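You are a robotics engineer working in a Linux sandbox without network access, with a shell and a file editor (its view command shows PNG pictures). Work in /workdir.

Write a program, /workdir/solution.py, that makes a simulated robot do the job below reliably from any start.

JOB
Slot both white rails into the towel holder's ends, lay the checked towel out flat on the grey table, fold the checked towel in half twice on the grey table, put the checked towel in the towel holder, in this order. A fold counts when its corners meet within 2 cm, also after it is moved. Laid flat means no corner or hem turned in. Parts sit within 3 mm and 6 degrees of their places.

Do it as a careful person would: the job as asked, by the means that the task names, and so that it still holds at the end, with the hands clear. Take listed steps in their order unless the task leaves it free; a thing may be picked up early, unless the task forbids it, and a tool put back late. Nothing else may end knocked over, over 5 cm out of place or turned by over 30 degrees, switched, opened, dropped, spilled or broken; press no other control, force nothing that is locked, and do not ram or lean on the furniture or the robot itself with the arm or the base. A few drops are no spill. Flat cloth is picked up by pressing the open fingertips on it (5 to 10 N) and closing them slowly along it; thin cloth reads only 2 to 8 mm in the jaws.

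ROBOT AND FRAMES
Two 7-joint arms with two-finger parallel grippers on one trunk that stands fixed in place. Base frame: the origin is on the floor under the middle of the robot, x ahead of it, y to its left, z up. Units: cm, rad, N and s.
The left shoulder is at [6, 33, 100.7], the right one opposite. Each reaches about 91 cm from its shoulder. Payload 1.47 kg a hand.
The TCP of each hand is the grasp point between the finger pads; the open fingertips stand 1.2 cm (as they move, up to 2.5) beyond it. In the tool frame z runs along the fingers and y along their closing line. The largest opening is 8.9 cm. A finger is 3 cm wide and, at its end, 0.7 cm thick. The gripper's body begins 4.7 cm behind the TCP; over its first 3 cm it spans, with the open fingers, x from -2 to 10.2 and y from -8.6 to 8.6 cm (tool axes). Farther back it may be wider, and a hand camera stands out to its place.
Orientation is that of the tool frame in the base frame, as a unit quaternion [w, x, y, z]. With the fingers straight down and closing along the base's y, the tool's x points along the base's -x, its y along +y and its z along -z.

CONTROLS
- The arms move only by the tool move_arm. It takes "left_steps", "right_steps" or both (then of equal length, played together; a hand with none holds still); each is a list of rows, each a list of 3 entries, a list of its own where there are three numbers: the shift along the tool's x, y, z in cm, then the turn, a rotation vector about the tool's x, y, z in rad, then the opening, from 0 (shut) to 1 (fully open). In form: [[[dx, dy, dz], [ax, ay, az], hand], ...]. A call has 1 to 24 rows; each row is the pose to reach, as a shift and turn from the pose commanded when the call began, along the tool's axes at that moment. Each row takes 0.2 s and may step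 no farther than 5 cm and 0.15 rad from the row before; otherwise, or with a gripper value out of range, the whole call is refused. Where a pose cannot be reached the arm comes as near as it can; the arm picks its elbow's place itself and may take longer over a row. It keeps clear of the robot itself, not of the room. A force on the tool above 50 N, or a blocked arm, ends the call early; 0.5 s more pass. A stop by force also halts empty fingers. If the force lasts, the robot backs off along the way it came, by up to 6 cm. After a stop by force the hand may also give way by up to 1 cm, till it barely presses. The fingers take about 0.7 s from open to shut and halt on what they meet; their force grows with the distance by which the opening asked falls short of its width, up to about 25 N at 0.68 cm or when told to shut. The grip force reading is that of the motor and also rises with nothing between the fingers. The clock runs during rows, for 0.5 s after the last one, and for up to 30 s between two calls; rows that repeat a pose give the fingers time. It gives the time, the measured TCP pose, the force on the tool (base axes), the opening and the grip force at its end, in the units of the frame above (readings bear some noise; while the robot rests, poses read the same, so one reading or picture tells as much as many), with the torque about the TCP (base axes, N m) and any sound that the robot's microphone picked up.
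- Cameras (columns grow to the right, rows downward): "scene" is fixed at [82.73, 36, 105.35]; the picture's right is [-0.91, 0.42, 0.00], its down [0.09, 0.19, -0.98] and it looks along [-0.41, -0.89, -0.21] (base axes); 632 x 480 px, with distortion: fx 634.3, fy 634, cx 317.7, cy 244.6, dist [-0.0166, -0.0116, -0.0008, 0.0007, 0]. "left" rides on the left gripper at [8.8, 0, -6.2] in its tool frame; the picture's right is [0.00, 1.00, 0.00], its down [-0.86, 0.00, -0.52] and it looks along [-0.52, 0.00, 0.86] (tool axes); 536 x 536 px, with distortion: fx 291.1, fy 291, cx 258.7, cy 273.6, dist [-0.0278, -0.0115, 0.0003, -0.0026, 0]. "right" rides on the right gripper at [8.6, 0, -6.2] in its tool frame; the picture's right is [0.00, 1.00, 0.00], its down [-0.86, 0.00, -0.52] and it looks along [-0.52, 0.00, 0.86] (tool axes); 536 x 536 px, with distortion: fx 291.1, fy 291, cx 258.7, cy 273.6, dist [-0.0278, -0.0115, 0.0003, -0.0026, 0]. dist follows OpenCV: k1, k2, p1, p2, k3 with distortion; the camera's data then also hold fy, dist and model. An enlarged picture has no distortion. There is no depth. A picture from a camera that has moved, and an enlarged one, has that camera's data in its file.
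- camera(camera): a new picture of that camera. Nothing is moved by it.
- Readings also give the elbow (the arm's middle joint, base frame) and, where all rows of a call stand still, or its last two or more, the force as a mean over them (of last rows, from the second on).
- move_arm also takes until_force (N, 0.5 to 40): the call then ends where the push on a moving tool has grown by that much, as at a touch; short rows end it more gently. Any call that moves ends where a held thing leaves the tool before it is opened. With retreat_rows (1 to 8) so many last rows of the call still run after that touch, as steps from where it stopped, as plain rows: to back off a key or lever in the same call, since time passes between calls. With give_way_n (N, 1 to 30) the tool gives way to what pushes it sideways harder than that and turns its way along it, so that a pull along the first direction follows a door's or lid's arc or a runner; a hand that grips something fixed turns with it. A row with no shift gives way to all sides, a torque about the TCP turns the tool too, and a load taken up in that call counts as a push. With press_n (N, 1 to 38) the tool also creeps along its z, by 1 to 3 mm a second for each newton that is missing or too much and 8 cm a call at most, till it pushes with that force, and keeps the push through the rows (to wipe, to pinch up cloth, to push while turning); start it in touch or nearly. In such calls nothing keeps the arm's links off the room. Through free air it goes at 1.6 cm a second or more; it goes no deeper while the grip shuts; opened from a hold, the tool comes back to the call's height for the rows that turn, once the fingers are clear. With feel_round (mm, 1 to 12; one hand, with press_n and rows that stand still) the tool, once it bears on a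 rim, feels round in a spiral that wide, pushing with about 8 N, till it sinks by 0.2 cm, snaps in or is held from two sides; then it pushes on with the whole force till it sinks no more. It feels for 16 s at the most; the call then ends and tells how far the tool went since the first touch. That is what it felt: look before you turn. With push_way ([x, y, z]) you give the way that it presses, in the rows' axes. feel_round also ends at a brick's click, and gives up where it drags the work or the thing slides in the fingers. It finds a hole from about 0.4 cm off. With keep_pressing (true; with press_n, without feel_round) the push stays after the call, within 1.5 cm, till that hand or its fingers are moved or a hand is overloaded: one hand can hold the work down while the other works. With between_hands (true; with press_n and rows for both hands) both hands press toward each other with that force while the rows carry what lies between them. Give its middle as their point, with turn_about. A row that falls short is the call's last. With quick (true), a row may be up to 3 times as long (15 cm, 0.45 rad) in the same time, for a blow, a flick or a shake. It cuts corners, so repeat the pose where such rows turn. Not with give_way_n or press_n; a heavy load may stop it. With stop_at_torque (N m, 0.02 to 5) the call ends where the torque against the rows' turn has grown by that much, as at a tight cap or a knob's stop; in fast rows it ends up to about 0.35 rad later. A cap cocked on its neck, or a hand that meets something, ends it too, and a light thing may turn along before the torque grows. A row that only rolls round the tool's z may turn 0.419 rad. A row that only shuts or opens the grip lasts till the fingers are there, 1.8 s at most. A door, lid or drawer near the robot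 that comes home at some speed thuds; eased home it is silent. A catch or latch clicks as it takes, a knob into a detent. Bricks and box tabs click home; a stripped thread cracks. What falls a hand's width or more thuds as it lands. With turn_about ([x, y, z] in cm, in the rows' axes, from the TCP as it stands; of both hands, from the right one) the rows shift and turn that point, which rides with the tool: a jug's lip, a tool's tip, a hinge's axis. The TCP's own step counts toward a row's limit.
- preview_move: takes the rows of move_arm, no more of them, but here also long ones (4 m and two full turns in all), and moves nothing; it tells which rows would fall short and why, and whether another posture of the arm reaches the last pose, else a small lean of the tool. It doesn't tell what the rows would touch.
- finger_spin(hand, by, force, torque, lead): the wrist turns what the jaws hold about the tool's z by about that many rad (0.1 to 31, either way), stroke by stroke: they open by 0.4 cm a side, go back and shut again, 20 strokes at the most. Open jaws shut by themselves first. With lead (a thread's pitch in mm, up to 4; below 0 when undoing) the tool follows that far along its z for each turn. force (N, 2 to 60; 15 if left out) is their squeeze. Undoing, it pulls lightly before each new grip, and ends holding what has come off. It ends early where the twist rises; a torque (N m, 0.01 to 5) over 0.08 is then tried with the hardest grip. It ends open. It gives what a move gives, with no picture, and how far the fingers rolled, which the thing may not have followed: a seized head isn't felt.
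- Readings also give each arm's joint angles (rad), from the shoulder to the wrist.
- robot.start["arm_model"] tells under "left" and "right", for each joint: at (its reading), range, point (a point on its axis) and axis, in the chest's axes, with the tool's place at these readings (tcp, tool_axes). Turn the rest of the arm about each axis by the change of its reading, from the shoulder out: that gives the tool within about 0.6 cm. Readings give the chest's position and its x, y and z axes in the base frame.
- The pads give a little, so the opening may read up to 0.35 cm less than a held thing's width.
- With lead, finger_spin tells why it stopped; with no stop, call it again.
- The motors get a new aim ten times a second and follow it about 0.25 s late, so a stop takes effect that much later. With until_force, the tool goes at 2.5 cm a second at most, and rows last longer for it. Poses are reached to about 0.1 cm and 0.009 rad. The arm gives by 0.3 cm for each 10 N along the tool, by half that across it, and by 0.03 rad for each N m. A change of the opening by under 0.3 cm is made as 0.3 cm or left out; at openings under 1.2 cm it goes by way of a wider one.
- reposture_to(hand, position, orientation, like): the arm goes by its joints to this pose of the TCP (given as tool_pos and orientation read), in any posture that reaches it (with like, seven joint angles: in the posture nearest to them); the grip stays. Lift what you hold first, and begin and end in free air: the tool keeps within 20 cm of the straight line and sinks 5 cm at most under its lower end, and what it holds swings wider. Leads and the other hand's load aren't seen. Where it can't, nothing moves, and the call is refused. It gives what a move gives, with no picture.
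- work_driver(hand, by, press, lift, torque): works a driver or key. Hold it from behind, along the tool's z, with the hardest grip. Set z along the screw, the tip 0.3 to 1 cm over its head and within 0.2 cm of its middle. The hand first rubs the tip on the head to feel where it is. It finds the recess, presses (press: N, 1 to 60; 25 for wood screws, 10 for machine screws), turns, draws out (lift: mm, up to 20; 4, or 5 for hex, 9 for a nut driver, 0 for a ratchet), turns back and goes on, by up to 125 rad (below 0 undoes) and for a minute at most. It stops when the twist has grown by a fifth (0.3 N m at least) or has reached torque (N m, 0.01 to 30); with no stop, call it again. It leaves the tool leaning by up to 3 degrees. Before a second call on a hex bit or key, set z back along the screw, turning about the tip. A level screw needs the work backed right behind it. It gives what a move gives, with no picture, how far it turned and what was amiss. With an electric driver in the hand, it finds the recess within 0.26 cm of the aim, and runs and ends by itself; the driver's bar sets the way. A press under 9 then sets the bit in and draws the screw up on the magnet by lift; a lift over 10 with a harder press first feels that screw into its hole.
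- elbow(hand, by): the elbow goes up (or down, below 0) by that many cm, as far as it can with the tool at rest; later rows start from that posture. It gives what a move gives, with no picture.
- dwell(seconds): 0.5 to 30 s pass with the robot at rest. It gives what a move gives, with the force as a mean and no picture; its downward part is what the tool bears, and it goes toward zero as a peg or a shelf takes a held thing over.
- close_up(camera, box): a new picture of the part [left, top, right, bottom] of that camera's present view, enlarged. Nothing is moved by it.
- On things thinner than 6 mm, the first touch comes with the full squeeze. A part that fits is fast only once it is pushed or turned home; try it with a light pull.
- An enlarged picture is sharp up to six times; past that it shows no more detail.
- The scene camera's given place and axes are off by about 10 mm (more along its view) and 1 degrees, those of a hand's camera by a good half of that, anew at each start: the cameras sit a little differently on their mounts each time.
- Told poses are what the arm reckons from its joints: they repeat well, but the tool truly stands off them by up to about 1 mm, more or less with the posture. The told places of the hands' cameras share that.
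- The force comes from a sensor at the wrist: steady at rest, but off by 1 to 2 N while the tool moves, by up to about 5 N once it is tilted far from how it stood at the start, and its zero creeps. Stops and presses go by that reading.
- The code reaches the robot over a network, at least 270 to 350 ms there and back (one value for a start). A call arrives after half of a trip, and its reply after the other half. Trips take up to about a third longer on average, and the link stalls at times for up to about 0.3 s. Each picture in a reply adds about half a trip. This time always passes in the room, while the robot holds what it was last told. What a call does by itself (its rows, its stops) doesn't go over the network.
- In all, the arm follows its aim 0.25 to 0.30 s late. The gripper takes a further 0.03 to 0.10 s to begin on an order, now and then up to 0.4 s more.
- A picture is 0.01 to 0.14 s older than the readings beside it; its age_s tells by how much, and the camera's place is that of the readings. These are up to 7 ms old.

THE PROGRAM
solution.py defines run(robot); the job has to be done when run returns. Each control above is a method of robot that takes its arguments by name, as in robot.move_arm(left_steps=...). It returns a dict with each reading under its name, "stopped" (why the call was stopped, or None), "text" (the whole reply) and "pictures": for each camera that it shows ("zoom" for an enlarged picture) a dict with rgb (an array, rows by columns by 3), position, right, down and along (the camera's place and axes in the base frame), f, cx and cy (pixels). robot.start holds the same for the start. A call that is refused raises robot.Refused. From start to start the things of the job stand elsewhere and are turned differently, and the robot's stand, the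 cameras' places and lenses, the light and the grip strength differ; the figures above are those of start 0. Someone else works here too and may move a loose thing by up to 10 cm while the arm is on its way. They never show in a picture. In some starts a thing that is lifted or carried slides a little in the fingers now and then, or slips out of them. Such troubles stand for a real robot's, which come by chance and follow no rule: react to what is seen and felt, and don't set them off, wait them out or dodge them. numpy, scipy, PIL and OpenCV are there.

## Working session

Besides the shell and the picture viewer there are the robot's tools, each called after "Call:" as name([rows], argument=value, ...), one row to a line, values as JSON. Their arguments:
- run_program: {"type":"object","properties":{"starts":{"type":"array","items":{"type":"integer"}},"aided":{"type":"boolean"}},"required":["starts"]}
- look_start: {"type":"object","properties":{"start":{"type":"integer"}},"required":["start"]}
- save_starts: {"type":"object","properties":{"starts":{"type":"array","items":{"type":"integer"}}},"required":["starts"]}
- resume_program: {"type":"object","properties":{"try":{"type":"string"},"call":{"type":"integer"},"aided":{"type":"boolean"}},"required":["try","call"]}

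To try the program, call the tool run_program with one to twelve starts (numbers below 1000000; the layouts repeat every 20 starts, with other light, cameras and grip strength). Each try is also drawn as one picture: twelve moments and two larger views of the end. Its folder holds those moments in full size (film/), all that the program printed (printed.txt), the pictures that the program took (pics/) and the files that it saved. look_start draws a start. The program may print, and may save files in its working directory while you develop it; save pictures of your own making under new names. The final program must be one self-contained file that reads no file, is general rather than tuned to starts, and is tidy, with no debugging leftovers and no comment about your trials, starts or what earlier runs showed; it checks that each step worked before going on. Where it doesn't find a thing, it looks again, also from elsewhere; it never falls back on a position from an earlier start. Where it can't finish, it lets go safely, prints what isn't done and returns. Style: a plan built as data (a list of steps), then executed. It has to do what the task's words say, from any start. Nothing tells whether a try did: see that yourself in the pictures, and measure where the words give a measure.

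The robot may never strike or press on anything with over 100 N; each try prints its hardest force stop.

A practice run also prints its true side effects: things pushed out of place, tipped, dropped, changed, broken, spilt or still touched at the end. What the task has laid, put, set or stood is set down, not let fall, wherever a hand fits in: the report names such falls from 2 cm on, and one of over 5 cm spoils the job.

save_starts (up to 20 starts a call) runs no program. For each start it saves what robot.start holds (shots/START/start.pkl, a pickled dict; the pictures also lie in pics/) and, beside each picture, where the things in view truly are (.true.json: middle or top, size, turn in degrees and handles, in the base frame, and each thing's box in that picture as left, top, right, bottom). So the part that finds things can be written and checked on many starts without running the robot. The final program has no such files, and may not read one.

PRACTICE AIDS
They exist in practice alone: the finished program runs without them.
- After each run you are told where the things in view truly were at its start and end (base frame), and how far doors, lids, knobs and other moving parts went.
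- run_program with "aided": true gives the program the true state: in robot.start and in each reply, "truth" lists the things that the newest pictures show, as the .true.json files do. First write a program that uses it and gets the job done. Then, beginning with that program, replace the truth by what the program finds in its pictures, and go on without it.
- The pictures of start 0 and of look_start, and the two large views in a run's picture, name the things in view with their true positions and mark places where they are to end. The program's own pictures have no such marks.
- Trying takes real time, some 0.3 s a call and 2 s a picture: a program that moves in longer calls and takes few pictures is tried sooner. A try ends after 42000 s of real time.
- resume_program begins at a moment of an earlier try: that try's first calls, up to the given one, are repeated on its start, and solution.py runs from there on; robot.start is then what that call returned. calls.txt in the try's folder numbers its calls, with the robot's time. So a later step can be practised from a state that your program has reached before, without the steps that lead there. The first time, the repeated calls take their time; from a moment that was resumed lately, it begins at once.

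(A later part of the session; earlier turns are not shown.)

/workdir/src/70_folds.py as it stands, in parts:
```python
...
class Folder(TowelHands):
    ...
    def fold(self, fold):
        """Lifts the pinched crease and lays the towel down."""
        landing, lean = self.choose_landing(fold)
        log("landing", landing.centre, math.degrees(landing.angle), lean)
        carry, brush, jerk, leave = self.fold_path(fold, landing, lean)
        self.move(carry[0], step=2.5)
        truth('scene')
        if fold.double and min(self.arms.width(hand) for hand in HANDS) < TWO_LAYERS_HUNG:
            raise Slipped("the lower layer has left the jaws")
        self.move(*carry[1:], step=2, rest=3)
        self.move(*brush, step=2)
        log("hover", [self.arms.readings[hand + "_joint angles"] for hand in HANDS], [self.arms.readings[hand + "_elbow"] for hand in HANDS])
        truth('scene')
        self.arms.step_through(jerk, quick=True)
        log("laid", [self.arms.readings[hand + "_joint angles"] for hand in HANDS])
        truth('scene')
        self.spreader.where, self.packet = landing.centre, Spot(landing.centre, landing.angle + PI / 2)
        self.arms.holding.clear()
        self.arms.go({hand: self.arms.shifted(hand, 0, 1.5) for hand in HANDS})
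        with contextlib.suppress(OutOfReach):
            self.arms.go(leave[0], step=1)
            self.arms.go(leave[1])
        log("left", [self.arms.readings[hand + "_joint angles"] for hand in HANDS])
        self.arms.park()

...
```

```bash
cd /workdir; cat src/30_holder.py src/40_rails.py
```

```text
# ---------------------------------------------------------------- seeing the holder and the rails

HOLDER_SIZE = np.array([34.0, 23.0, 5.0])
BOARD = 0.8
FLOOR_Z, RIM_Z = TABLE_Z + BOARD, TABLE_Z + HOLDER_SIZE[2]
SLOT_OFFSET, SLOT_WIDTH, RIB = 15.6, 1.8, 0.4
RAIL_SIZE, RAIL_ROUNDING = np.array([21.2, 1.4, 4.2]), 0.13
MOUNT_SPREAD = np.array([0.01, 0.01, 0.01, 0.5, 0.5, 0.8])
BOX_EDGES = [(a, a | bit) for a in range(8) for bit in (1, 2, 4) if not a & bit]
BOX_CORNERS = np.array([[(k >> axis & 1) - 0.5 for axis in range(3)] for k in range(8)])


FIXED = (0.0,) * 6
ON_TABLE = (1.0, 1.0, 0.0, 0.0, 0.0, 0.1)
CLOSE_BY = (0.5, 0.5, 0.2, 0.003, 0.003, 0.02)
IN_JAWS = (1.0, 0.2, 0.5, 0.0, 0.05, 0.0)
FALLEN = (1.0, 1.0, 1.0, 0.03, 0.1, 0.1)


@dataclass
class Body:
    """A rigid thing made of boxes, each a middle and a size in the thing's own axes.

    The thing reaches by rounding beyond its boxes. play tells how freely it may be shifted along and
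    turned about its axes to fit a picture.
    """
    boxes: list
    white: bool
    centre: np.ndarray
    axes: np.ndarray
    rounding: float = 0.0
    play: tuple = ON_TABLE

    @property
    def angle(self):
        return angle_of(self.axes[:, 0])

    def moved(self, change):
        return replace(self, centre=self.to_world(change[:3]),
                       axes=self.axes @ Rotation.from_rotvec(change[3:]).as_matrix())

    def to_world(self, local):
        return self.centre + np.asarray(local) @ self.axes.T

    def to_local(self, points):
        return (np.asarray(points) - self.centre) @ self.axes

    def depth(self, origin, rays):
        """How far along each ray the thing is met, or infinity."""
        start, rays = self.to_local(origin), rays @ self.axes + 1e-12
        nearest = np.full(len(rays), np.inf)
        for middle, size in self.boxes:
            one, other = (middle - size / 2 - start) / rays, (middle + size / 2 - start) / rays
            enter, leave = np.minimum(one, other).max(1), np.maximum(one, other).min(1)
            nearest = np.where((enter < leave) & (enter > 0), np.minimum(nearest, enter), nearest)
        return nearest

    def edge_points(self, spacing):
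        """Points along the edges and the edges' directions there, in the thing's own axes."""
        points, ways = [], []
        for middle, size in self.boxes:
            corners = middle + BOX_CORNERS * size
            for a, b in BOX_EDGES:
                span = corners[b] - corners[a]
                count = max(5, int(np.linalg.norm(span) / spacing))
                points.append(corners[a] + span * np.linspace(0, 1, count + 2)[1:-1, None])
                ways.append(np.tile(unit(span), (count, 1)))
        return np.concatenate(points), np.concatenate(ways)


def level_axes(angle):
    return Rotation.from_euler("z", angle).as_matrix()


def holder_at(centre, angle):
    length, width, height = HOLDER_SIZE
    boxes = [([0, 0, BOARD / 2], [length, width, BOARD])]
    for side in (1, -1):
        boxes.append(([0, side * (width - BOARD) / 2, height / 2], [length, BOARD, height]))
        for end in (1, -1):
            boxes.append(([end * (SLOT_OFFSET + (SLOT_WIDTH + RIB) / 2), side * (width - 3 * BOARD) / 2, height / 2],
                          [RIB, BOARD, height]))
    return Body(list(np.array(boxes, float)), False, at_height(centre, TABLE_Z), level_axes(angle))


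def rail_at(centre, angle, ground=FLOOR_Z):
    return Body([(np.zeros(3), RAIL_SIZE - 2 * RAIL_ROUNDING)], True, at_height(centre, ground + RAIL_SIZE[2] / 2),
                level_axes(angle), RAIL_ROUNDING)


def rail_in_slot(holder, end):
    return rail_at(holder.to_world([end * SLOT_OFFSET, 0, 0]), holder.angle + PI / 2)


def is_wood(tones):
    red, yellow = tones[..., 0], tones[..., 1]
    return (red > 0.12) & (yellow > 0.05) & (yellow < 1.6 * red)


def spot_holder(view, near):
    """A rough pose of the holder, or None."""
    chart = Chart(near, 50, 0.4)
    tones, seen = chart.draw(view, TABLE_Z + 2.5)
    wood = ndimage.binary_fill_holes(chart.tidy(chart.tidy(is_wood(tones) & seen, 0.4, 0.8), 2.8, 0.4))
    patches = chart.patches(chart.tidy(wood, 0.4, 3.0), 150)
    return holder_at(*chart.box_round(patches[0])[:2]) if patches else None


def locate_holder(view, rough):
    """The holder fitted to a picture, and the share of its outline found.

    A slotted rail hides the end of the floor, so the lengthwise place is first taken from the walls' tops.
    """
    holder = fit_bodies([view], [rough], view.mount, reaches=(16, 8))[0][0]
    along = np.arange(-22, 22.01, 0.1)
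    tops = [[(x, side * (HOLDER_SIZE[1] - BOARD) / 2, HOLDER_SIZE[2]) for x in along] for side in (1, -1)]
    tones, seen = view.tones(holder.to_world(tops))
    wooden = np.where(seen, np.clip(tones[..., 0] / 0.1 - 1, -1, 1), 0).sum(0)
    shift = max(np.arange(-3.5, 3.51, 0.1), key=lambda x: wooden[abs(along - x) < HOLDER_SIZE[0] / 2].sum())
    bodies, _, shares = fit_bodies([view], [holder.moved([shift, 0, 0, 0, 0, 0])], view.mount, reaches=(4, 2, 2))
    return bodies[0], shares[0]


def is_seated(view, holder, end):
    """Whether a rail is down in this slot: its inner face shows pale, and its outline is in place."""
    home = rail_in_slot(holder, end)
    face = np.array([[(along, end * RAIL_SIZE[1] / 2, up) for along in range(-9, 10)] for up in (-1.2, 0, 1.2)])
    floor = [[(x, y, BOARD) for x in range(-14, 15, 2)] for y in range(-9, 10, 2)]
    face_hue, floor_hue = (paleness(view.colours(view.project(points)))
                           for points in (home.to_world(face), holder.to_world(floor)))
    covered = np.mean(face_hue > np.percentile(floor_hue, 30) + 0.07)
    bodies, _, shares = fit_bodies([view], [home, replace(holder, play=FIXED)], view.mount, reaches=(4, 2))
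    log("  end", end, covered, np.median(face_hue), np.percentile(floor_hue, 30), shares[0], home.to_local(bodies[0].centre), math.degrees(bodies[0].angle - home.angle))
    return (covered > 0.3 and shares[0] > 0.55 and np.linalg.norm(bodies[0].centre - home.centre) < 0.4 and
            abs(nearest_turn(bodies[0].angle - home.angle, 0)) < 0.025)


def spot_rails(view, holder, filled=()):
    """Rough poses of the loose rails in and about the holder: bright bars, sought in every direction."""
    chart = Chart(holder.centre, 34, 0.25)
    tones, seen = chart.draw(view, FLOOR_Z + RAIL_SIZE[2] - 0.5)
    blue = tones[..., 2] - tones[..., 1]
    wood = is_wood(tones) & seen
    if not wood.any():
        return []
    inside = chart.fill(rectangle(holder.centre, holder.angle, HOLDER_SIZE[0] + 6, HOLDER_SIZE[1]))
    levels = [min(np.median(blue[wood]), -0.2), 0.0, max(np.percentile(blue[inside & seen], 98), 0.2)]
    white = np.where(seen, np.interp(blue, levels, [0, 0.55, 1]), 0.55).astype(np.float32)
    for end in filled:
        inside &= ~chart.fill(rectangle(rail_in_slot(holder, end).centre, holder.angle, 5, HOLDER_SIZE[1]))
    stencil = Chart((0, 0), 13, chart.cell)
    shapes = list(itertools.product(holder.angle + np.radians(np.arange(0, 180, 3)), RAIL_SIZE[1:]))
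    scores = []
    for angle, width in shapes:
        bar = stencil.fill(rectangle((0, 0), angle, RAIL_SIZE[0], width))
        tips = stencil.fill(rectangle((0, 0), angle, RAIL_SIZE[0] + 2, width)) & ~bar
        flanks = [stencil.fill(rectangle(side * (width / 2 + 1.4) * left_of(heading(angle)), angle, RAIL_SIZE[0], 1.4))
                  for side in (1, -1)]
        bar, tips, *flanks = (cv2.filter2D(white, -1, np.float32(part / part.sum())) for part in [bar, tips] + flanks)
        scores.append((bar - 0.85 * np.maximum(*flanks) - 0.15 * np.minimum(*flanks) - 0.1 * tips) * inside)
    scores, rails = np.array(scores), []
    while len(rails) + len(filled) < 2 and scores.max() > 0.2:
        k, row, column = np.unravel_index(scores.argmax(), scores.shape)
        log("  spotted", float(scores.max()), shapes[k][1])
        rails.append(rail_at(chart.points[row, column], shapes[k][0]))
        scores[:, chart.fill(rectangle(rails[-1].centre, shapes[k][0], 2 * RAIL_SIZE[0], 5.0))] = 0
    return rails


def resting_poses(view, rough):
    """How a rail spotted in this picture may rest: on edge or on its side, each end on the floor or propped up."""
    lens = view.pose()[0]
    rays = rough.to_world(RAIL_SIZE * [[0.5, 0, 0.4], [-0.5, 0, 0.4]]) - lens
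    for roll, height in ((0.0, RAIL_SIZE[2]), (-PI / 2, RAIL_SIZE[1])):
        for props in ((0, 0), (0, 4.2), (4.2, 0), (0, 2), (2, 0), (4.2, 4.2)):
            tops = lens + rays * ((FLOOR_Z + height + np.array(props) - lens[2]) / rays[:, 2])[:, None]
            along = unit(tops[0] - tops[1])
            axes = level_axes(angle_of(along)) @ Rotation.from_euler("xy", [roll, -math.asin(along[2])]).as_matrix()
            yield replace(rough, centre=tops.mean(0) - [0, 0, height / 2], axes=axes, play=FALLEN)


def locate_rail(views, rough, others):
    """The pose of a loose rail that fits the pictures best, and the share of its outline found."""
    best, best_share = None, 0.0
    for guess in resting_poses(views[0], rough):
        bodies, _, shares = fit_bodies(views, [guess] + others, views[0].mount, reaches=(14, 7, 3, 2))
        log("  guess", shares[0], others[-1].to_local(bodies[0].centre), bodies[0].axes[2])
        if shares[0] > best_share:
            best, best_share = bodies[0], shares[0]
        if best_share > 0.85:
            break
    return best, best_share


def paleness(colours, black=30):
    """High for white and grey, low for wood and for what is darker than black."""
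    return colours[..., 2] / (colours[..., 0] + black)


def find_steps(colours, by_hue, black):
    """Where each row of colours steps from dark or wooden to pale, and whether it does."""
    if by_hue:
        profiles = 200 * paleness(ndimage.gaussian_filter1d(colours, 3.0, axis=1), black)
    else:
        change = colours[:, -6:].mean(1) - colours[:, :6].mean(1)
        profiles = np.einsum("ijk,ik->ij", colours, change) / (np.linalg.norm(change, axis=1, keepdims=True) + 1)
        profiles *= (paleness(colours[:, -6:].mean(1), black) > paleness(colours[:, :6].mean(1), black) + 0.06)[:, None]
    slopes = ndimage.gaussian_filter1d(profiles, 3.0, order=1)
    peaks = slopes[:, 8:-8].argmax(1) + 8
    before, top, after = (slopes[np.arange(len(peaks)), peaks + k] for k in (-1, 0, 1))
    return (peaks + 0.5 * (before - after) / np.minimum(before - 2 * top + after, -1e-6),
            (top > 0.8) & (top >= before) & (top >= after))


def match_edges(view, mount, bodies, reach):
    """Finds, within reach pixels of where the bodies' outlines should be, where they are in the picture.

    Gives for each body its outline points (own axes), the pixels found, the outline's normals there,
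    and the number of points that were sought.
    """
    place, _ = view.pose(mount)
    offsets = np.arange(-reach - 2, reach + 2.01, 0.25)
    matches = []
    for body in bodies:
        local, ways = body.edge_points(0.6)
        points, ways = body.to_world(local), ways @ body.axes.T
        rays = points - place
        aside = np.cross(rays, ways)
        aside *= (np.linalg.norm(rays, axis=1) / view.focal[0] / (np.linalg.norm(aside, axis=1) + 1e-9))[:, None]

        def pale_at(shift):
            depths = np.array([other.depth(place, rays + shift * aside) for other in bodies])
            whites = np.array([other.white for other in bodies])[depths.argmin(0)]
            return np.where(np.isinf(depths.min(0)), 1.0, whites)

        rise = pale_at(0.05) - pale_at(-0.05)
        hidden = np.min([other.depth(place, rays) for other in bodies], axis=0) < 0.999
        pixels = view.project(points, mount)
        usable = (rise != 0) & (rise == pale_at(2.5) - pale_at(-2.5)) & ~hidden & view.clear(pixels)
        if not usable.any():
            matches.append((local[:0], pixels[:0], pixels[:0], 0))
            continue
        tangents = view.project(points + 0.1 * ways, mount) - pixels
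        normals = tangents[:, ::-1] * [-1, 1] / (np.linalg.norm(tangents, axis=1, keepdims=True) + 1e-9)
        normals *= np.sign(np.sum(normals * (view.project(points + aside, mount) - pixels), 1) * rise)[:, None]
        local, pixels, normals = local[usable], pixels[usable], normals[usable]
        rim = view.project(points + body.rounding * aside / np.linalg.norm(aside, axis=1, keepdims=True), mount)
        bulge = abs(np.sum((rim[usable] - pixels) * normals, 1))
        lines = pixels[:, None] + (offsets - bulge[:, None])[..., None] * normals[:, None]
        shifts, good = find_steps(view.colours(lines), reach > 2, 30 if body.white else 3)
        matches.append((local[good], (pixels + (offsets[0] + 0.25 * shifts[:, None]) * normals)[good], normals[good], len(local)))
    return matches


def fit_bodies(views, bodies, mount, calibrate=False, reaches=(8, 4, 2, 2)):
    """Shifts and turns the bodies on the table till their outlines fit the pictures.

    With calibrate, the camera's mount is fitted too. Gives the bodies, the mount, and for each body the
    share of its outline that was found in its place.
    """
    scale = np.concatenate([body.play for body in bodies] + [MOUNT_SPREAD * calibrate])
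    free = scale > 0
    for reach in reaches:
        matches = [match_edges(view, mount, bodies, reach) for view in views]

        def unpack(values):
            changes = np.zeros(len(scale))
            changes[free] = values * scale[free]
            return [body.moved(change) for body, change in zip(bodies, changes.reshape(-1, 6))], mount + changes[-6:]

        def misses(values):
            moved, trial = unpack(values)
            return [np.concatenate([np.sum((view.project(body.to_world(found[k][0]), trial) - found[k][1]) *
                                           found[k][2], 1) for view, found in zip(views, matches)])
                    for k, body in enumerate(moved)]

        def cost(values):
            miss = np.concatenate(misses(values))
            return np.concatenate([miss / (1 + (8 * miss / reach)**2)**0.25, 0.2 * reach * values,
                                   math.sqrt(2 * reach) * unpack(values)[1] / MOUNT_SPREAD])

        values = optimize.least_squares(cost, np.zeros(free.sum()), max_nfev=20).x
        shares = [np.sum(abs(miss) < 1.4) / max(12, sum(found[k][3] for found in matches))
                  for k, miss in enumerate(misses(values))]
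        bodies, mount = unpack(values)
    return bodies, mount, shares


# ---------------------------------------------------------------- slotting the rails

ENTRY_TILT = 0.047
ENTRY_SWINGS = (0.0, 0.009, -0.009)
CARRY_CLEARANCE, FINGER_ROOM = 2.0, 4.4
SIGHT_HEIGHT, SIGHT_SHORT, SIGHT_INWARD = 0.8, 0.4, 3.8
END_PLAY = (HOLDER_SIZE[1] - 2 * BOARD - RAIL_SIZE[0]) / 2
SEARCH_SPOTS = [(50, -48), (50, -15), (45, -70), (70, -40), (50, 10)]
HANDOVER_SPOT, HANDOVER_ROLL = np.array([44.0, -4.0, 94.0]), -0.62


def rail_held(point, turn=(0, 0, 0)):
    """A rail in the axes of a hand that grips this point of it, turned so from straight onto its top edge."""
< truncated lines 302-326 >
..._SPOTS:
            self.holder = spot_holder(self.eye.look(spot, 55), spot)
            if self.holder:
                return
        raise Trouble("the towel holder is not in sight")

    def view_from_above(self):
        """A picture with the holder in its middle; the holder's rough pose is taken from it."""
        for _ in range(4):
            if self.holder is None:
                self.search()
            before = self.holder
            view = self.eye.look(before.centre, 38, closing_yaw("right", before.centre, heading(before.angle)))
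            self.holder = spot_holder(view, before.centre)
            if self.holder:
                self.holder = holder_at(self.holder.centre, nearest_turn(self.holder.angle, before.angle))
                if np.linalg.norm(self.holder.centre - before.centre) < 5:
                    return view
        raise Trouble("the towel holder could not be brought into view")

    def calibrate(self):
        """Finds how the camera really sits on its mount, from pictures of the holder taken all round."""
        views = [self.view_from_above()]
        bodies = [self.holder] + spot_rails(views[0], self.holder)
        centre = self.holder.centre[:2]
        for turn, distance, aside in ((-PI / 2, 30, 0), (-0.3, 42, 11), (0.3, 42, -11), (PI / 2, 24, 0)):
            yaw = easy_yaw("right", centre) + turn
            views.append(self.eye.look(centre + aside * left_of(heading(yaw)), distance, yaw))
        bodies, mount, shares = fit_bodies(views, bodies, np.zeros(6), True, (20, 12, 6, 3, 2, 2))
        log("calibrated", mount, shares, bodies[0].centre, math.degrees(bodies[0].angle))
        if shares[0] < 0.55 or max(abs(mount) / MOUNT_SPREAD) > 4:
            raise Trouble("the pictures of the towel holder do not agree")
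        self.eye.mount, self.holder = mount, bodies[0]

    def inspect(self):
        """Looks where the holder is, whether the rails pushed home are still there, and where loose ones are."""
        self.overview = self.view_from_above()
        self.holder, share = locate_holder(self.overview, self.holder)
        if share < 0.4:
            raise Trouble("the towel holder's outline could not be made out")
        self.filled = [end for end in self.filled if is_seated(self.overview, self.holder, end)]
        self.loose = spot_rails(self.overview, self.holder, self.filled)
        log("inspect", share, self.holder.centre, self.filled, [self.holder.to_local(b.centre) for b in self.loose])

    def choose_way(self):
        """Which slot the first loose rail goes to, the wall that the camera is to be over, and the yaw to grip with.

        The turn on the way is to pass by the other rail, and the wrist is to stay well within its range.
        """
        rail, ways = self.loose[0], []
        for end, half_turns, side in itertools.product({1, -1} - set(self.filled), (0, 1), (1, -1)):
            spot = self.holder.to_world([end * (SLOT_OFFSET - SIGHT_INWARD), 0, 0])
            yaw = nearest_turn(rail.angle + half_turns * PI, easy_yaw("right", rail.centre), 2 * PI)
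            turn = nearest_turn(self.holder.angle + side * PI / 2 - yaw, 0, 2 * PI)
            swept = at_height([spot[:2] + along * heading(yaw + share * turn)
                               for along in range(-10, 11) for share in np.linspace(0, 1, 10)], TABLE_Z)
            crosses = any((abs(other.to_local(swept)[:, :2]) < RAIL_SIZE[:2] / 2 + 0.3).all(1).any()
                          for other in self.loose[1:])
            strain = max(abs(yaw - easy_yaw("right", rail.centre)), abs(yaw + turn - easy_yaw("right", spot)))
            ways.append((strain + 10 * (strain > 2.45) + 2 * crosses + 0.2 * abs(turn), end, side, yaw))
        return min(ways)[1:]

    def examine_rail(self, yaw):
        """The first loose rail's full pose, from pictures of both its sides; its x points against the yaw."""
        rough = rail_at(self.loose[0].centre, yaw + PI)
        views = [self.overview] + [self.eye.look(rough.centre[:2] + aside * left_of(heading(yaw)), 30, yaw)
                                   for aside in (13, -13)]
        slotted = [replace(rail_in_slot(self.holder, end), play=FIXED) for end in self.filled]
        dump("examine", (views, rough, self.loose[1:] + slotted + [self.holder]))
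        rail, share = locate_rail(views, rough, self.loose[1:] + slotted + [self.holder])
        if share < 0.5:
            raise Trouble("the rail could not be made out")
        return rail

    def grip(self, hand, held, rail, width):
        """Comes onto the rail from 4.5 cm away and shuts the jaws on it."""
        arms = self.arms
        arms.go({hand: hand_for(held, rail, 4.5, width + 2.6)})
        if not arms.go({hand: hand_for(held, rail)}, until_force=6):
            raise Trouble("the fingers met something on their way to the rail")
        arms.go({hand: arms.shifted(hand, 0, gap=0)})
        if abs(arms.width(hand) - width) > 0.35:
            raise Trouble("the rail is not in the jaws")
        arms.holding = {hand}

    def draw_from_wall(self, rail, inward):
        """Presses the shut fingertips on a rail, and slides it so far toward the holder's middle."""
        arms, yaw = self.arms, closing_yaw("right", rail.centre, inward)
        top = rail.to_world(BOX_CORNERS * RAIL_SIZE)[:, 2].max()
        arms.go({"right": fingertips_at("right", at_height(rail.centre, RIM_Z + 3), yaw, 0.0)}, rest=1)
        arms.go({"right": fingertips_at("right", at_height(rail.centre, top - 0.3), yaw, 0.0)}, until_force=3)
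        pos, axes = arms.pos("right"), arms.axes("right")
        arms.play([{"right": (pos + share * inward, axes, 0.0)} for share in [0, 0, 0, *np.linspace(0, 1, 12)]], press_n=5)
        arms.go({"right": arms.shifted("right", np.array([0, 0, 5]))})

    def pick_rail(self, yaw):
        """Takes up the first loose rail by its faces, with one end under the camera."""
        rail = self.examine_rail(yaw)
        upright = rail.axes[2, 2] > 0.7
        self.held, width = (BY_FACES, RAIL_SIZE[1]) if upright else (BY_EDGES, RAIL_SIZE[2])
        _, aside, height = self.holder.to_local(hand_for(self.held, rail).pos)
        if width / 2 + FINGER_ROOM > HOLDER_SIZE[1] / 2 - abs(aside) > 0 and height < HOLDER_SIZE[2]:
            self.draw_from_wall(rail, (math.copysign(3.6, aside) - aside) * self.holder.axes[:, 1])
            raise Trouble("the rail lay too near the holder's wall")
        self.arms.go({"right": hand_for(self.held, rail, 10, FULL_GAP)}, rest=1)
        bodies = [replace(rail, play=ON_TABLE if upright else FALLEN)] + self.loose[1:] + [self.holder]
        bodies, _, shares = fit_bodies([self.eye.snap()], bodies, self.eye.mount)
        log("near", shares, rail.to_local(bodies[0].centre), self.holder.to_local(bodies[-1].centre))
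        if shares[0] < 0.4 or np.linalg.norm(bodies[0].centre - rail.centre) > 1.2:
            raise Trouble("the rail is no longer where it was")
        self.grip("right", self.held, rail, width)
        self.lift_clear()
        if not upright:
            self.turn_upright()

    def turn_upright(self):
        """Passes a rail that is held by its edges to the left hand, and takes it back by its faces."""
        arms = self.arms
        level = replace(BY_FACES, centre=HANDOVER_SPOT, axes=level_axes(-PI / 2))
        rolled = level.moved([0, 0, 0, HANDOVER_ROLL, 0, 0])
        arms.go({"right": replace(arms.here("right"), pos=at_height(arms.pos("right"), HANDOVER_SPOT[2]))},
                {"right": hand_for(BY_EDGES, rolled), "left": hand_for(BY_FAR_END, rolled, 14)}, step=3)
        self.grip("left", BY_FAR_END, rolled, RAIL_SIZE[1])
        arms.go({"right": hand_for(BY_EDGES, rolled, gap=7)}, {"right": hand_for(BY_EDGES, rolled, 9)})
        arms.go({"right": hand_for(BY_FACES, level, 12), "left": hand_for(BY_FAR_END, level)})
        self.grip("right", BY_FACES, level, RAIL_SIZE[1])
        self.held = BY_FACES
        arms.go({"left": hand_for(BY_FAR_END, level, gap=4)}, {"left": hand_for(BY_FAR_END, level, 9)},
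                {"left": PARKED["left"]})

    def rail_in_hand(self):
        axes = self.arms.axes("right")
        return replace(self.held, centre=self.arms.pos("right") + axes @ self.held.centre, axes=axes @ self.held.axes)

    def lift_clear(self):
        """Lifts the rail straight up till it is clear of the holder's rim."""
        lowest = self.rail_in_hand().to_world(BOX_CORNERS * RAIL_SIZE)[:, 2].min()
        rise = np.array([0, 0, max(0.0, RIM_Z + CARRY_CLEARANCE - lowest)])
        self.arms.go({"right": self.arms.shifted("right", rise)}, step=1.2)

    def over_slot(self, slot, height, short=0.0, tilt=0.0, inward=0.0, swing=0.0):
        """The move that has the rail's end under the camera so high above the rim and so far short of home.

        slot names the holder's end and the wall that the camera is over. tilt raises the rail's other end and
        swing moves it aside.
        """
        end, side = slot
        axes = self.holder.axes @ level_axes(swing - side * PI / 2) @ Rotation.from_euler("y", tilt).as_matrix()
        corner = self.holder.to_world([end * (SLOT_OFFSET - inward), side * (short - RAIL_SIZE[0] / 2),
                                       HOLDER_SIZE[2] + height])
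        rail = replace(self.held, centre=corner - axes @ (RAIL_SIZE * [0.5, 0, -0.5]), axes=axes)
        return {"right": hand_for(self.held, rail)}

    def carry(self, slot):
        """Brings the rail along the holder, and then turns it across, beside its slot."""
        spot = self.holder.to_world([slot[0] * (SLOT_OFFSET - SIGHT_INWARD), 0, 0])
        lengthwise = self.holder.axes[:, 0] * self.holder.axes[:, 0].dot(spot - self.rail_in_hand().centre)
        self.arms.go({"right": self.arms.shifted("right", lengthwise)},
                     self.over_slot(slot, CARRY_CLEARANCE, SIGHT_SHORT, inward=SIGHT_INWARD), step=2)

    def measure(self):
        """Sees in one picture how the rail sits in the jaws and where the holder is; gives how far the rail slid."""
        if self.arms.width("right") < RAIL_SIZE[1] / 2:
            raise Slipped("the rail has left the jaws")
        expected, holder = self.rail_in_hand(), replace(self.holder, play=CLOSE_BY)
        (rail, holder), _, shares = fit_bodies([self.eye.snap()], [expected, holder], self.eye.mount,
                                               reaches=(40, 20, 10, 5, 2, 2))
        log("held", shares, expected.to_local(rail.centre), np.degrees(Rotation.from_matrix(expected.axes.T @ rail.axes).as_rotvec()), self.holder.to_local(holder.centre))
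        if min(shares) < 0.4:
            raise Trouble("the rail and its slot could not be made out")
        axes, ends = self.arms.axes("right"), RAIL_SIZE * [[0.5, 0, 0], [-0.5, 0, 0]]
        self.holder = holder
        self.held = replace(rail, centre=(rail.centre - self.arms.pos("right")) @ axes, axes=axes.T @ rail.axes)
        if self.held.to_local([[1.5, 0, 2.5], [-1.5, 0, 2.5]])[:, 2].min() < -RAIL_SIZE[2] / 2 - 0.1:
            raise Trouble("the rail sits too deep in the jaws")
        return np.linalg.norm(rail.to_world(ends) - expected.to_world(ends), axis=1).max()

    def sight(self, slot):
        """Holds the rail just over the rim beside its slot till it is seen to sit still in the jaws."""
        for _ in range(4):
            self.arms.go(self.over_slot(slot, SIGHT_HEIGHT, SIGHT_SHORT, inward=SIGHT_INWARD), step=1.5, rest=2)
            if self.measure() < 0.7:
                return
            self.lift_clear()
        raise Trouble("the rail keeps sliding in the jaws")

    def push_home(self, slot, swing):
        """Dips one end of the rail into its slot, sets it against the wall, levels it and lowers it.

        Tells whether it went all the way down.
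        """
        arms = self.arms

        def pose(*arguments):
            return self.over_slot(slot, *arguments, swing=swing)

        arms.go(pose(0.45, 0.3, ENTRY_TILT), step=1, rest=1)
        arms.go(pose(0.45, 0.3, ENTRY_TILT), rest=1)
        levelled = pose(-1.1, -END_PLAY / 2)
        arms.go(pose(-0.65, 0.3, ENTRY_TILT), pose(-0.65, -END_PLAY / 2, ENTRY_TILT), levelled,
                step=0.15, until_force=5)
        log("in", swing, arms.pos("right") - levelled["right"].pos, arms.force("right"), arms.readings["right_torque"])
        if arms.pos("right")[2] < levelled["right"].pos[2] + 0.5:
            arms.go(pose(-1.5), pose(FLOOR_Z - RIM_Z - 0.8), step=0.3, until_force=7)
        log("home", arms.pos("right") - pose(FLOOR_Z - RIM_Z)["right"].pos, arms.force("right"))
        return arms.pos("right")[2] < pose(FLOOR_Z - RIM_Z)["right"].pos[2] + 0.45

    def stand_back(self):
        """Stands the held rail lengthwise in the holder, away from the other loose one."""
        aside = sum(-math.copysign(4.0, self.holder.to_local(other.centre)[1]) for other in self.loose[1:])
        angle = nearest_turn(self.holder.angle, easy_yaw("right", self.holder.centre) + PI)
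        spot = self.holder.to_world([0, aside, 0])
        self.lift_clear()
        self.arms.go({"right": hand_for(self.held, rail_at(spot, angle, RIM_Z + CARRY_CLEARANCE))}, step=2)
        self.arms.go({"right": hand_for(self.held, rail_at(spot, angle, FLOOR_Z - 1))}, step=0.4, until_force=6)

    def insert(self, slot):
        """Tries the rail in its slot, each time measured afresh and swung a little differently."""
        self.carry(slot)
        for swing in ENTRY_SWINGS:
            self.sight(slot)
            if self.push_home(slot, swing):
                return
            self.lift_clear()
        raise Trouble("the rail does not go into its slot")

    def slot_rail(self):
        """Slots a loose rail; if it will not go in, it is stood back in the holder."""
        arms = self.arms
        if not self.loose:
            raise Trouble("no loose rail is in sight")
        end, side, yaw = self.choose_way()
        try:
            self.pick_rail(yaw)
            self.insert((end, side))
            self.filled.append(end)
        except Trouble as trouble:
            if arms.holding == {"right"} and not isinstance(trouble, Slipped):
                self.stand_back()
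            raise
        finally:
            arms.holding.clear()
            arms.go({"right": arms.shifted("right", 0, gap=arms.width("right") + 2.6)},
                    {"right": arms.shifted("right", np.array([0, 0, 10]))})

    def fill(self, count):
        """Slots another rail, unless so many are in already."""
        if len(self.filled) < count:
            self.slot_rail()
            self.inspect()
        self.require(count)

    def require(self, count):
        if len(self.filled) < count:
            raise Trouble("a rail is not seen in its slot")

    def confirm(self):
        """Looks afresh where the holder is and that both rails are in."""
        self.inspect()
        self.require(2)
```

```bash
cd /workdir; sed -i 's/, \[self.arms.readings\[hand + "_elbow"\] for hand in HANDS\])/)/' src/70_folds.py; (cd dev; python3 mock.py $(cat all.txt) 2>&1 | grep -v "route\|^0" | cut -c1-200); sed -n 12,42p src/40_rails.py; grep -E "^(calibrated|inspect|near|held|in |home|TROUBLE)" runs/081_start252/log.txt | cut -c1-200 | head -50
```

```text
   lies at [0. 0.]  L1 [ 51.   -13.17] 28  L2 [ 56.   -10.17] 0
   lies at [1. 0.]  L1 [ 49.   -16.36] 28  L2 [ 56.   -17.36] 0
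   lies at [0. 0.]  L1 [49.   -7.76] 60  L2 [ 56.   -12.76] 0
   lies at [0. 0.]  L1 [49.   -9.75] 12  L2 [ 56.   -10.75] 0
   lies at [0. 0.]  L1 [51.   -7.59] 40  L2 [56.   -2.59] -8
   lies at [0. 0.]  L1 [52.   -5.37] 60  L2 [56.   -7.37] 0
   lies at [0. 0.]  L1 [60.   -2.52] 24  L2 [57.   -8.52] 0
   lies at [-0.  0.]  L1 [55.   -6.14] 24  L2 [56.   -3.14] -8
   lies at [0. 0.]  L1 [53.   12.48] 20  L2 [59.    7.48] -12
   lies at [0. 0.]  L1 [ 56.   -12.16] 56  L2 [56.   -8.16] 0
   lies at [0. 0.]  L1 [ 52.  -12.2] 36  L2 [56.  -9.2] 0
   lies at [0. 0.]  L1 [ 52.   -12.48] 36  L2 [ 55.   -13.48] 0
   lies at [0. 0.]  L1 [50.    3.47] 28  L2 [59.    2.47] -4
   lies at [0. 0.]  L1 [ 46.   -22.31] 0   fold2 23 ['left twist 2.5']
  L2 [ 58.   -24.31] 4
   lies at [0. 0.]  L1 [47.    7.38] 32  L2 [59.    2.38] -4
   lies at [0. 0.]  L1 [ 51.   -11.62] 36  L2 [56.   -4.62] -8
   lies at [0. 0.]  L1 [54.   -3.36] 24  L2 [56.   -8.36] 0
   lies at [0. 0.]  L1 [51.   -7.82] 40  L2 [55.   -3.82] -8
   lies at [0. 0.]  L1 [54.   -4.43] 52  L2 [56.   -3.43] -8
def rail_held(point, turn=(0, 0, 0)):
    """A rail in the axes of a hand that grips this point of it, turned so from straight onto its top edge."""
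    tool = Rotation.from_euler("zyx", turn).as_matrix() @ np.diag([1.0, -1.0, -1.0])
    return replace(rail_at((0, 0), 0), centre=-np.asarray(point, float) @ tool, axes=tool.T, play=IN_JAWS)


BY_FACES = rail_held([3, 0, 1.1])
BY_EDGES = rail_held([3, -1.65, 0], (0, 0, PI / 2))
BY_FAR_END = rail_held([-8, 0, 1.3], (PI, -0.5, 0))


def hand_for(held, rail, back=0.0, gap=None):
    """The hand's pose that has the rail as held, or so far back from that."""
    axes = rail.axes @ held.axes.T
    return replace(Aim.of(rail.centre - axes @ (held.centre + [0, 0, back]), axes), gap=gap)


class HolderWork:
    """Keeps track of the holder and slots its rails, with the right hand."""

    def __init__(self, arms, eye):
        self.arms, self.eye = arms, eye
        self.holder = self.overview = self.held = None
        self.loose, self.filled = [], []

    def search(self):
        for spot in SEARCH_SPOTS:
            self.holder = spot_holder(self.eye.look(spot, 55), spot)
            if self.holder:
                return
        raise Trouble("the towel holder is not in sight")
calibrated [-0.   -0.    0.01  0.   -0.12 -1.12] [0.97, 0.78, 0.87] [ 48.11 -33.34  74.  ] 10.63
inspect 0.93 [ 48.13 -33.37  74.  ] [] [array([ 0.09, -3.58,  2.9 ]), array([-0.09,  3.58,  2.9 ])]
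near [1.0, 0.99, 0.92] [0.   0.06 0.  ] [-0.12  0.11  0.  ]
held [0.79, 0.8] [ 0.1  -0.1   0.06] [ 0.    0.33 -0.  ] [-0.32  0.57 -0.93]
in 0.0 [-0.15 -0.09  0.53] [ 0.9  0.5 -0.5] [-0.04, 0.03, 0.05]
home [-0.18 -0.19  3.63] [ 0.9  0.5 -0.5]
held [0.81, 0.83] [0.03 0.05 0.04] [-0.    6.51 -0.  ] [-0.12 -0.35  1.29]
held [0.91, 1.0] [ 0.03 -0.02 -0.19] [-0.   -1.58 -0.  ] [-0.01 -0.06 -0.03]
in 0.01 [ 0.05 -0.03  0.06] [ 0.3 -0.7  1.6] [0.27, 0.1, 0.02]
home [-0.06  0.04  1.77] [ 0.1 -0.2 -0.7]
held [0.87, 0.98] [ 0.31 -0.02  0.01] [ 0.    2.05 -0.  ] [-0.13 -0.07 -0.12]
in -0.01 [-0.02  0.01  0.02] [ 0.4  0.1 -0.8] [0.0, 0.01, 0.02]
home [0.02 0.01 1.08] [ 0.2 -0.1 -0.7]
TROUBLE Trouble('the rail does not go into its slot')
inspect 0.92 [ 47.44 -33.77  74.  ] [] [array([-0.1 , -3.53,  2.9 ]), array([-0.15,  3.58,  2.9 ])]
near [0.96, 0.99, 0.93] [-0.01 -0.    0.  ] [-0.08  0.06  0.  ]
held [0.73, 0.93] [ 0.14 -0.1  -0.07] [-0.    0.16 -0.  ] [-0.14  0.5  -0.39]
in 0.0 [ 0.   -0.03  0.13] [ 0.3  0.4 -0.6] [-0.02, 0.01, 0.02]
home [ 0.02 -0.1   2.53] [ 0.1  0.2 -0.5]
held [1.0, 0.79] [ 0.15  0.01 -0.16] [-0.    7.86 -0.  ] [-0.17 -0.55  0.21]
held [0.98, 1.0] [0.04 0.01 0.07] [ 0.  0. -0.] [0.07 0.09 0.37]
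in 0.01 [-0.01  0.03  0.01] [-0.1 -0.2 -0.3] [0.04, -0.01, 0.01]
home [-0.04  0.04  1.52] [ 0.  -0.2 -0.8]
held [0.98, 1.0] [ 0.15 -0.01  0.55] [ 0.   10.28 -0.  ] [-0.05 -0.15 -0.11]
held [0.93, 0.97] [-0.01  0.03  0.06] [-0.   0.1 -0. ] [ 0.09 -0.07  0.09]
in -0.01 [0.05 0.02 0.02] [ 0.  -1.3  2.3] [0.3, 0.04, 0.01]
home [-0.04  0.07  0.85] [-0.1  1.9  0.7]
TROUBLE Trouble('the rail does not go into its slot')
inspect 0.92 [ 47.   -34.37  74.  ] [] [array([ 0.16, -3.58,  2.9 ]), array([0.13, 3.78, 2.9 ])]
near [1.0, 0.99, 0.92] [-0.01 -0.01 -0.  ] [-0.09  0.07  0.  ]
held [0.83, 0.9] [-0.02 -0.08 -0.19] [-0.    2.15 -0.  ] [-0.16  0.54 -0.53]
in 0.0 [-0.   -0.06 -0.08] [ 0.1  0.  -0.9] [-0.02, 0.02, 0.01]
home [-0.03 -0.03  0.64] [0.3 0.  0.5]
held [0.72, 1.0] [ 0.03 -0.1   0.37] [-0.   -0.79  0.  ] [-0.29  0.04  0.68]
in 0.01 [ 0.05 -0.13  0.53] [ 0.  -0.1 -0.8] [-0.02, 0.0, 0.01]
home [ 0.01 -0.26  3.62] [ 0.  -0.1 -0.8]
held [0.77, 0.57] [-0.03  0.11 -0.4 ] [ 0.    2.18 -0.  ] [-1.18 -0.81 -0.62]
held [0.69, 0.73] [ 0.05 -0.04  0.54] [-0.    0.66  0.  ] [-0.43 -0.12  0.92]
in -0.01 [ 0.06 -0.02  0.14] [ 0.1 -0.9  2.4] [0.37, 0.01, 0.0]
home [-0.06 -0.03  1.73] [-0.4  0.4 -0.8]
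TROUBLE Trouble('the rail does not go into its slot')
inspect 0.93 [ 44.65 -35.56  74.  ] [] [array([ 0.38, -3.31,  2.9 ]), array([0.17, 3.75, 2.9 ])]
near [1.0, 0.99, 0.9] [-0.05 -0.   -0.  ] [-0.1   0.09  0.  ]
held [0.74, 0.81] [ 0.02 -0.12 -0.02] [-0.   -0.22  0.  ] [-0.33  0.53 -0.88]
in 0.0 [-0.07 -0.05  0.29] [-0.3  0.1 -0.7] [0.02, -0.04, 0.0]
home [-0.01 -0.13  3.32] [-0.2  0.2 -0.8]
held [0.89, 0.96] [ 0.05  0.06 -0.  ] [-0.    7.02  0.  ] [-0.03 -0.23  1.03]
held [0.92, 0.9] [ 0.02  0.01 -0.03] [ 0.   -0.18 -0.  ] [ 0.07 -0.09  0.16]
in 0.01 [ 0.04 -0.03  0.04] [-0.2 -1.   1.2] [0.22, 0.02, 0.03]
home [0.01 0.02 1.67] [-0.4  0.  -0.6]
```

```bash
cd /workdir; for d in runs/081* runs/078* runs/059* runs/057* runs/056*; do echo "$(basename $d) $(grep -E '^calibrated' $d/log.txt | head -1 | sed 's/\] .*/]/' | cut -c11-70) tries=$(grep -c '^home' $d/log.txt) dz=$(grep -E '^held' $d/log.txt | head -3| sed 's/.*\[\(.*\)\]$/\1/' | awk '{printf "%s,%s,%s ", $1,$2,$3}') $(grep -c 'Could not slot' $d/printed.txt)"; done
```

```text
081_start240  [-0.    0.   -0.01  0.1  -0.02  0.5 ] tries=2 dz=0.05,0.03,0.14 -0.02,0.08,0.08  0
081_start241  [-0.01  0.   -0.    0.08  0.19  0.42] tries=2 dz=0.16,0.03,0.22 -0.03,0.07,0.14  0
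081_start242  [ 0.   -0.01 -0.    0.31  0.4  -0.02] tries=2 dz=-0.,-0.01,0.11 0.11,0.02,0.2  0
081_start243  [ 0.    0.   -0.01  0.23 -0.04 -0.42] tries=2 dz=0.08,-0.01,0.05 -0.04,0.01,0.11  0
081_start244  [-0.   -0.01  0.   -0.02  0.59 -0.26] tries=2 dz=-0.,0.01,0.03 0.01,-0.02,0. -0.11,-0.06,-0.03  1
081_start245  [ 0.   -0.    0.    0.12  0.33 -1.29] tries=2 dz=0.03,0.04,0.03 0.05,0.02,-0.31  0
081_start246  [-0.    0.01 -0.01 -0.17  0.55  1.99] tries=2 dz=0.08,-0.03,-0.13 0.02,-0.08,-0.12  1
081_start247  [-0.   -0.   -0.01  0.32 -0.17  0.51] tries=2 dz=0.,-0.1,0.16 0.17,-0.14,0.09 0.03,0.04,-0.  0
081_start249  [-0.01  0.   -0.   -0.3   0.41  0.05] tries=2 dz=-0.01,0.02,0.02 0.06,0.04,0.04  0
081_start250  [ 0.    0.    0.    0.33  0.2  -1.23] tries=2 dz=0.05,0.1,0. -0.06,0.11,-0.01  0
081_start252  [-0.   -0.    0.01  0.   -0.12 -1.12] tries=16 dz=-0.32,0.57,-0.93 -0.12,-0.35,1.29 -0.01,-0.06,-0.03  4
081_start253  [-0.    0.01  0.   -0.87  0.29  0.03] tries=2 dz=-0.03,0.01,-0.02 0.01,0.02,0.1  0
078_start220  [-0.   -0.   -0.   -0.39  0.41 -0.46] tries=6 dz=-0.04,0.23,0.01 0.06,0.01,0.07 -0.17,0.05,-0.29  5
078_start221  [-0.    0.    0.   -0.01  0.62 -0.21] tries=2 dz=0.05,0.05,0.16 -0.07,-0.06,-0.23  0
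078_start223  [ 0.01 -0.    0.01  0.22  0.05 -0.01] tries=2 dz=0.,-0.05,0.06 -0.05,-0.01,0.1  0
078_start227  [ 0.01  0.01  0.   -0.46 -0.34  0.76] tries=2 dz=-0.05,-0.07,0.16 0.06,-0.02,-0.09  0
078_start228  [-0.    0.   -0.    0.05  0.5   0.46] tries=2 dz=0.,-0.03,0.18 0.12,-0.07,0.15  0
078_start229  [-0.01 -0.01  0.01 -0.33  0.12 -0.05] tries=2 dz=0.01,0.01,0.09 -0.1,-0.02,0.13 -0.01,-0.,-0.02  0
078_start230  [ 0.    0.    0.01 -0.27  0.11  0.07] tries=2 dz=0.09,0.01,0.2 -0.11,0.03,0.12  0
078_start231  [ 0.01  0.    0.   -0.03  0.25 -0.36] tries=2 dz=0.21,0.03,0.3 -0.01,0.04,0.16  0
078_start233  [ 0.    0.01 -0.    0.26  0.2   0.11] tries=5 dz=-0.13,0.04,-0.08 -0.14,-0.02,-0.02 -0.2,-0.26,0.  1
078_start235  [-0.   -0.   -0.    0.35 -0.13  0.16] tries=2 dz=0.12,0.14,0.12 -0.01,0.14,0.2  0
078_start238  [-0.    0.   -0.01  0.09  0.44  0.43] tries=2 dz=-0.02,-0.,0.11 -0.07,0.,0.03  0
078_start239  [ 0.    0.02 -0.01 -0.21 -0.14  0.37] tries=2 dz=-0.,-0.08,-0. -0.17,-0.05,0.23  0
059_start200  [-0.    0.01 -0.   -0.18  0.45 -0.16] tries=2 dz=0.09,0.01,0.19 0.04,-0.05,-0.27  0
059_start201  [ 0.   -0.01  0.   -0.5  -0.1  -0.32] tries=2 dz=0.12,-0.01,0.19 -0.13,-0.01,0.14  0
059_start202  [-0.    0.   -0.   -0.22 -0.09 -1.1 ] tries=2 dz=-0.,0.07,0.14 0.32,0.96,-0.01 0.09,0.07,0.05  1
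059_start203  [-0.    0.01 -0.   -0.1   0.09  0.5 ] tries=2 dz=0.04,-0.01,0.15 0.12,-0.,0.06  0
059_start204  [ 0.   -0.   -0.    0.02  0.5   0.06] tries=1 dz=0.02,0.02,0.04 0.02,-0.04,0.06  8
059_start206  [ 0.01  0.01 -0.    0.19  0.23  0.14] tries=2 dz=-0.03,0.05,0.16 0.07,0.03,0.14  0
059_start207  [-0.   -0.    0.    0.74  0.17  0.16] tries=2 dz=0.08,-0.01,-0.02 -0.08,0.01,0.13  1
059_start208  [ 0.01 -0.    0.    0.34  0.15 -0.97] tries=2 dz=0.16,0.03,0.02 0.12,-0.06,0.1  0
059_start209  [ 0.   -0.    0.   -0.09 -0.12 -0.11] tries=2 dz=0.03,0.02,0.13 -0.11,0.05,0.08  0
059_start211  [ 0.02 -0.    0.   -0.11 -0.8  -0.86] tries=3 dz=0.21,0.,0.28 0.16,0.47,0.36 -0.12,-0.19,0.02  0
059_start213  [-0.   -0.    0.01 -0.09 -0.03 -0.55] tries=2 dz=-0.04,0.02,0.06 -0.14,0.,0.11  0
059_start214  [ 0.    0.   -0.    0.26  0.82 -1.17] tries=2 dz=0.04,0.03,0.04 0.01,0.,0.03 0.09,-0.01,0.07  0
057_start180  [-0.01  0.    0.   -0.51 -0.62  0.96] tries=2 dz=0.1,-0.25,0.02 0.,-0.19,-0.06  0
057_start182  [-0.    0.    0.    0.16  0.39 -0.37] tries=2 dz=-0.07,0.01,0.06 0.07,0.04,0.18  1
057_start183  [-0.02 -0.01 -0.01 -0.23 -0.25 -0.52] tries=2 dz=0.26,-0.52,0.12 0.,-0.,-0.01 0.05,-0.04,-0.11  3
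057_start185  [ 0.   -0.01 -0.01 -0.2   0.21  0.46] tries=2 dz=0.06,0.11,0.2 -0.09,0.04,0.13  0
057_start186  [-0.01  0.    0.    0.02 -0.27  0.35] tries=2 dz=-0.03,0.09,0.11 0.04,0.09,0.11  0
057_start187  [-0.    0.   -0.    0.46 -0.19  0.03] tries=2 dz=0.06,-0.04,0.07 -0.03,-0.01,0.09 0.04,0.02,-0.05  1
057_start188  [-0.01  0.    0.   -0.14  0.12 -1.1 ] tries=2 dz=0.08,-0.07,0.04 -0.07,0.06,0.07 0.1,-0.07,-0.02  0
057_start190  [ 0.   -0.01  0.01  0.38  0.23  0.44] tries=2 dz=0.01,0.04,0.25 -0.17,-0.01,0.09  0
057_start192  [ 0.01 -0.    0.01  0.06 -0.02  0.03] tries=2 dz=0.05,0.08,0.13 0.24,0.03,0.3  2
057_start193  [0.   0.01 0.   0.31 0.15 0.34] tries=2 dz=0.04,-0.03,0.17 -0.11,-0.02,0.18 -0.02,0.,-0.02  0
057_start195  [ 0.01  0.01  0.   -0.09  0.23 -0.17] tries=2 dz=0.14,0.11,0.24 -0.08,0.09,0.17  0
057_start199  [-0.   -0.01 -0.   -0.03 -0.46  0.22] tries=2 dz=-0.03,-0.11,0.3 0.11,-0.22,0.16  0
056_start160  [ 0.01  0.   -0.01  0.04  0.49  0.05] tries=2 dz=-0.06,0.01,0.07 -0.11,0.05,-0.03  0
056_start161  [ 0.    0.01 -0.   -0.35  0.09  0.07] tries=1 dz=0.16,-0.03,0.25  6
056_start162  [-0.    0.01 -0.   -0.4   0.1  -1.02] tries=2 dz=0.03,0.06,0.11 -0.07,0.04,0.09  0
056_start163  [-0.01  0.01 -0.    0.34 -0.13 -0.38] tries=2 dz=0.03,-0.02,0.2 0.13,0.01,0.05  0
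056_start164  [-0.01 -0.01  0.   -0.23  0.08  0.08] tries=2 dz=-0.03,0.,0.2 -0.22,-0.06,0.02  0
056_start166  [-0.    0.02 -0.    0.37 -0.81  0.18] tries=2 dz=0.01,0.04,0.06 -0.09,0.06,-0.  0
056_start167  [ 0.    0.   -0.01  0.29 -0.1  -0.92] tries=2 dz=0.11,-0.05,0.06 -0.01,-0.09,0.04  0
056_start168  [ 0.01  0.    0.    0.09  0.29 -1.04] tries=2 dz=0.09,-0.25,0.19 -0.03,0.06,-0.16 0.01,-0.06,-0.04  0
056_start169  [ 0.01  0.    0.    0.3  -0.23 -0.23] tries=2 dz=-0.02,0.05,0.1 0.12,0.05,0.2  0
056_start171  [ 0.01 -0.01  0.   -0.1   0.05 -0.14] tries=2 dz=0.08,0.15,0.35 -0.04,0.1,-0.03  0
056_start173  [ 0.   -0.   -0.   -0.12 -0.11  0.33] tries=2 dz=-0.11,0.05,0.16 0.05,0.09,-0.15  0
056_start177  [-0.01 -0.01 -0.    0.35 -0.01  0.84] tries=2 dz=0.31,0.12,0.23 0.05,0.22,0.25  0
```

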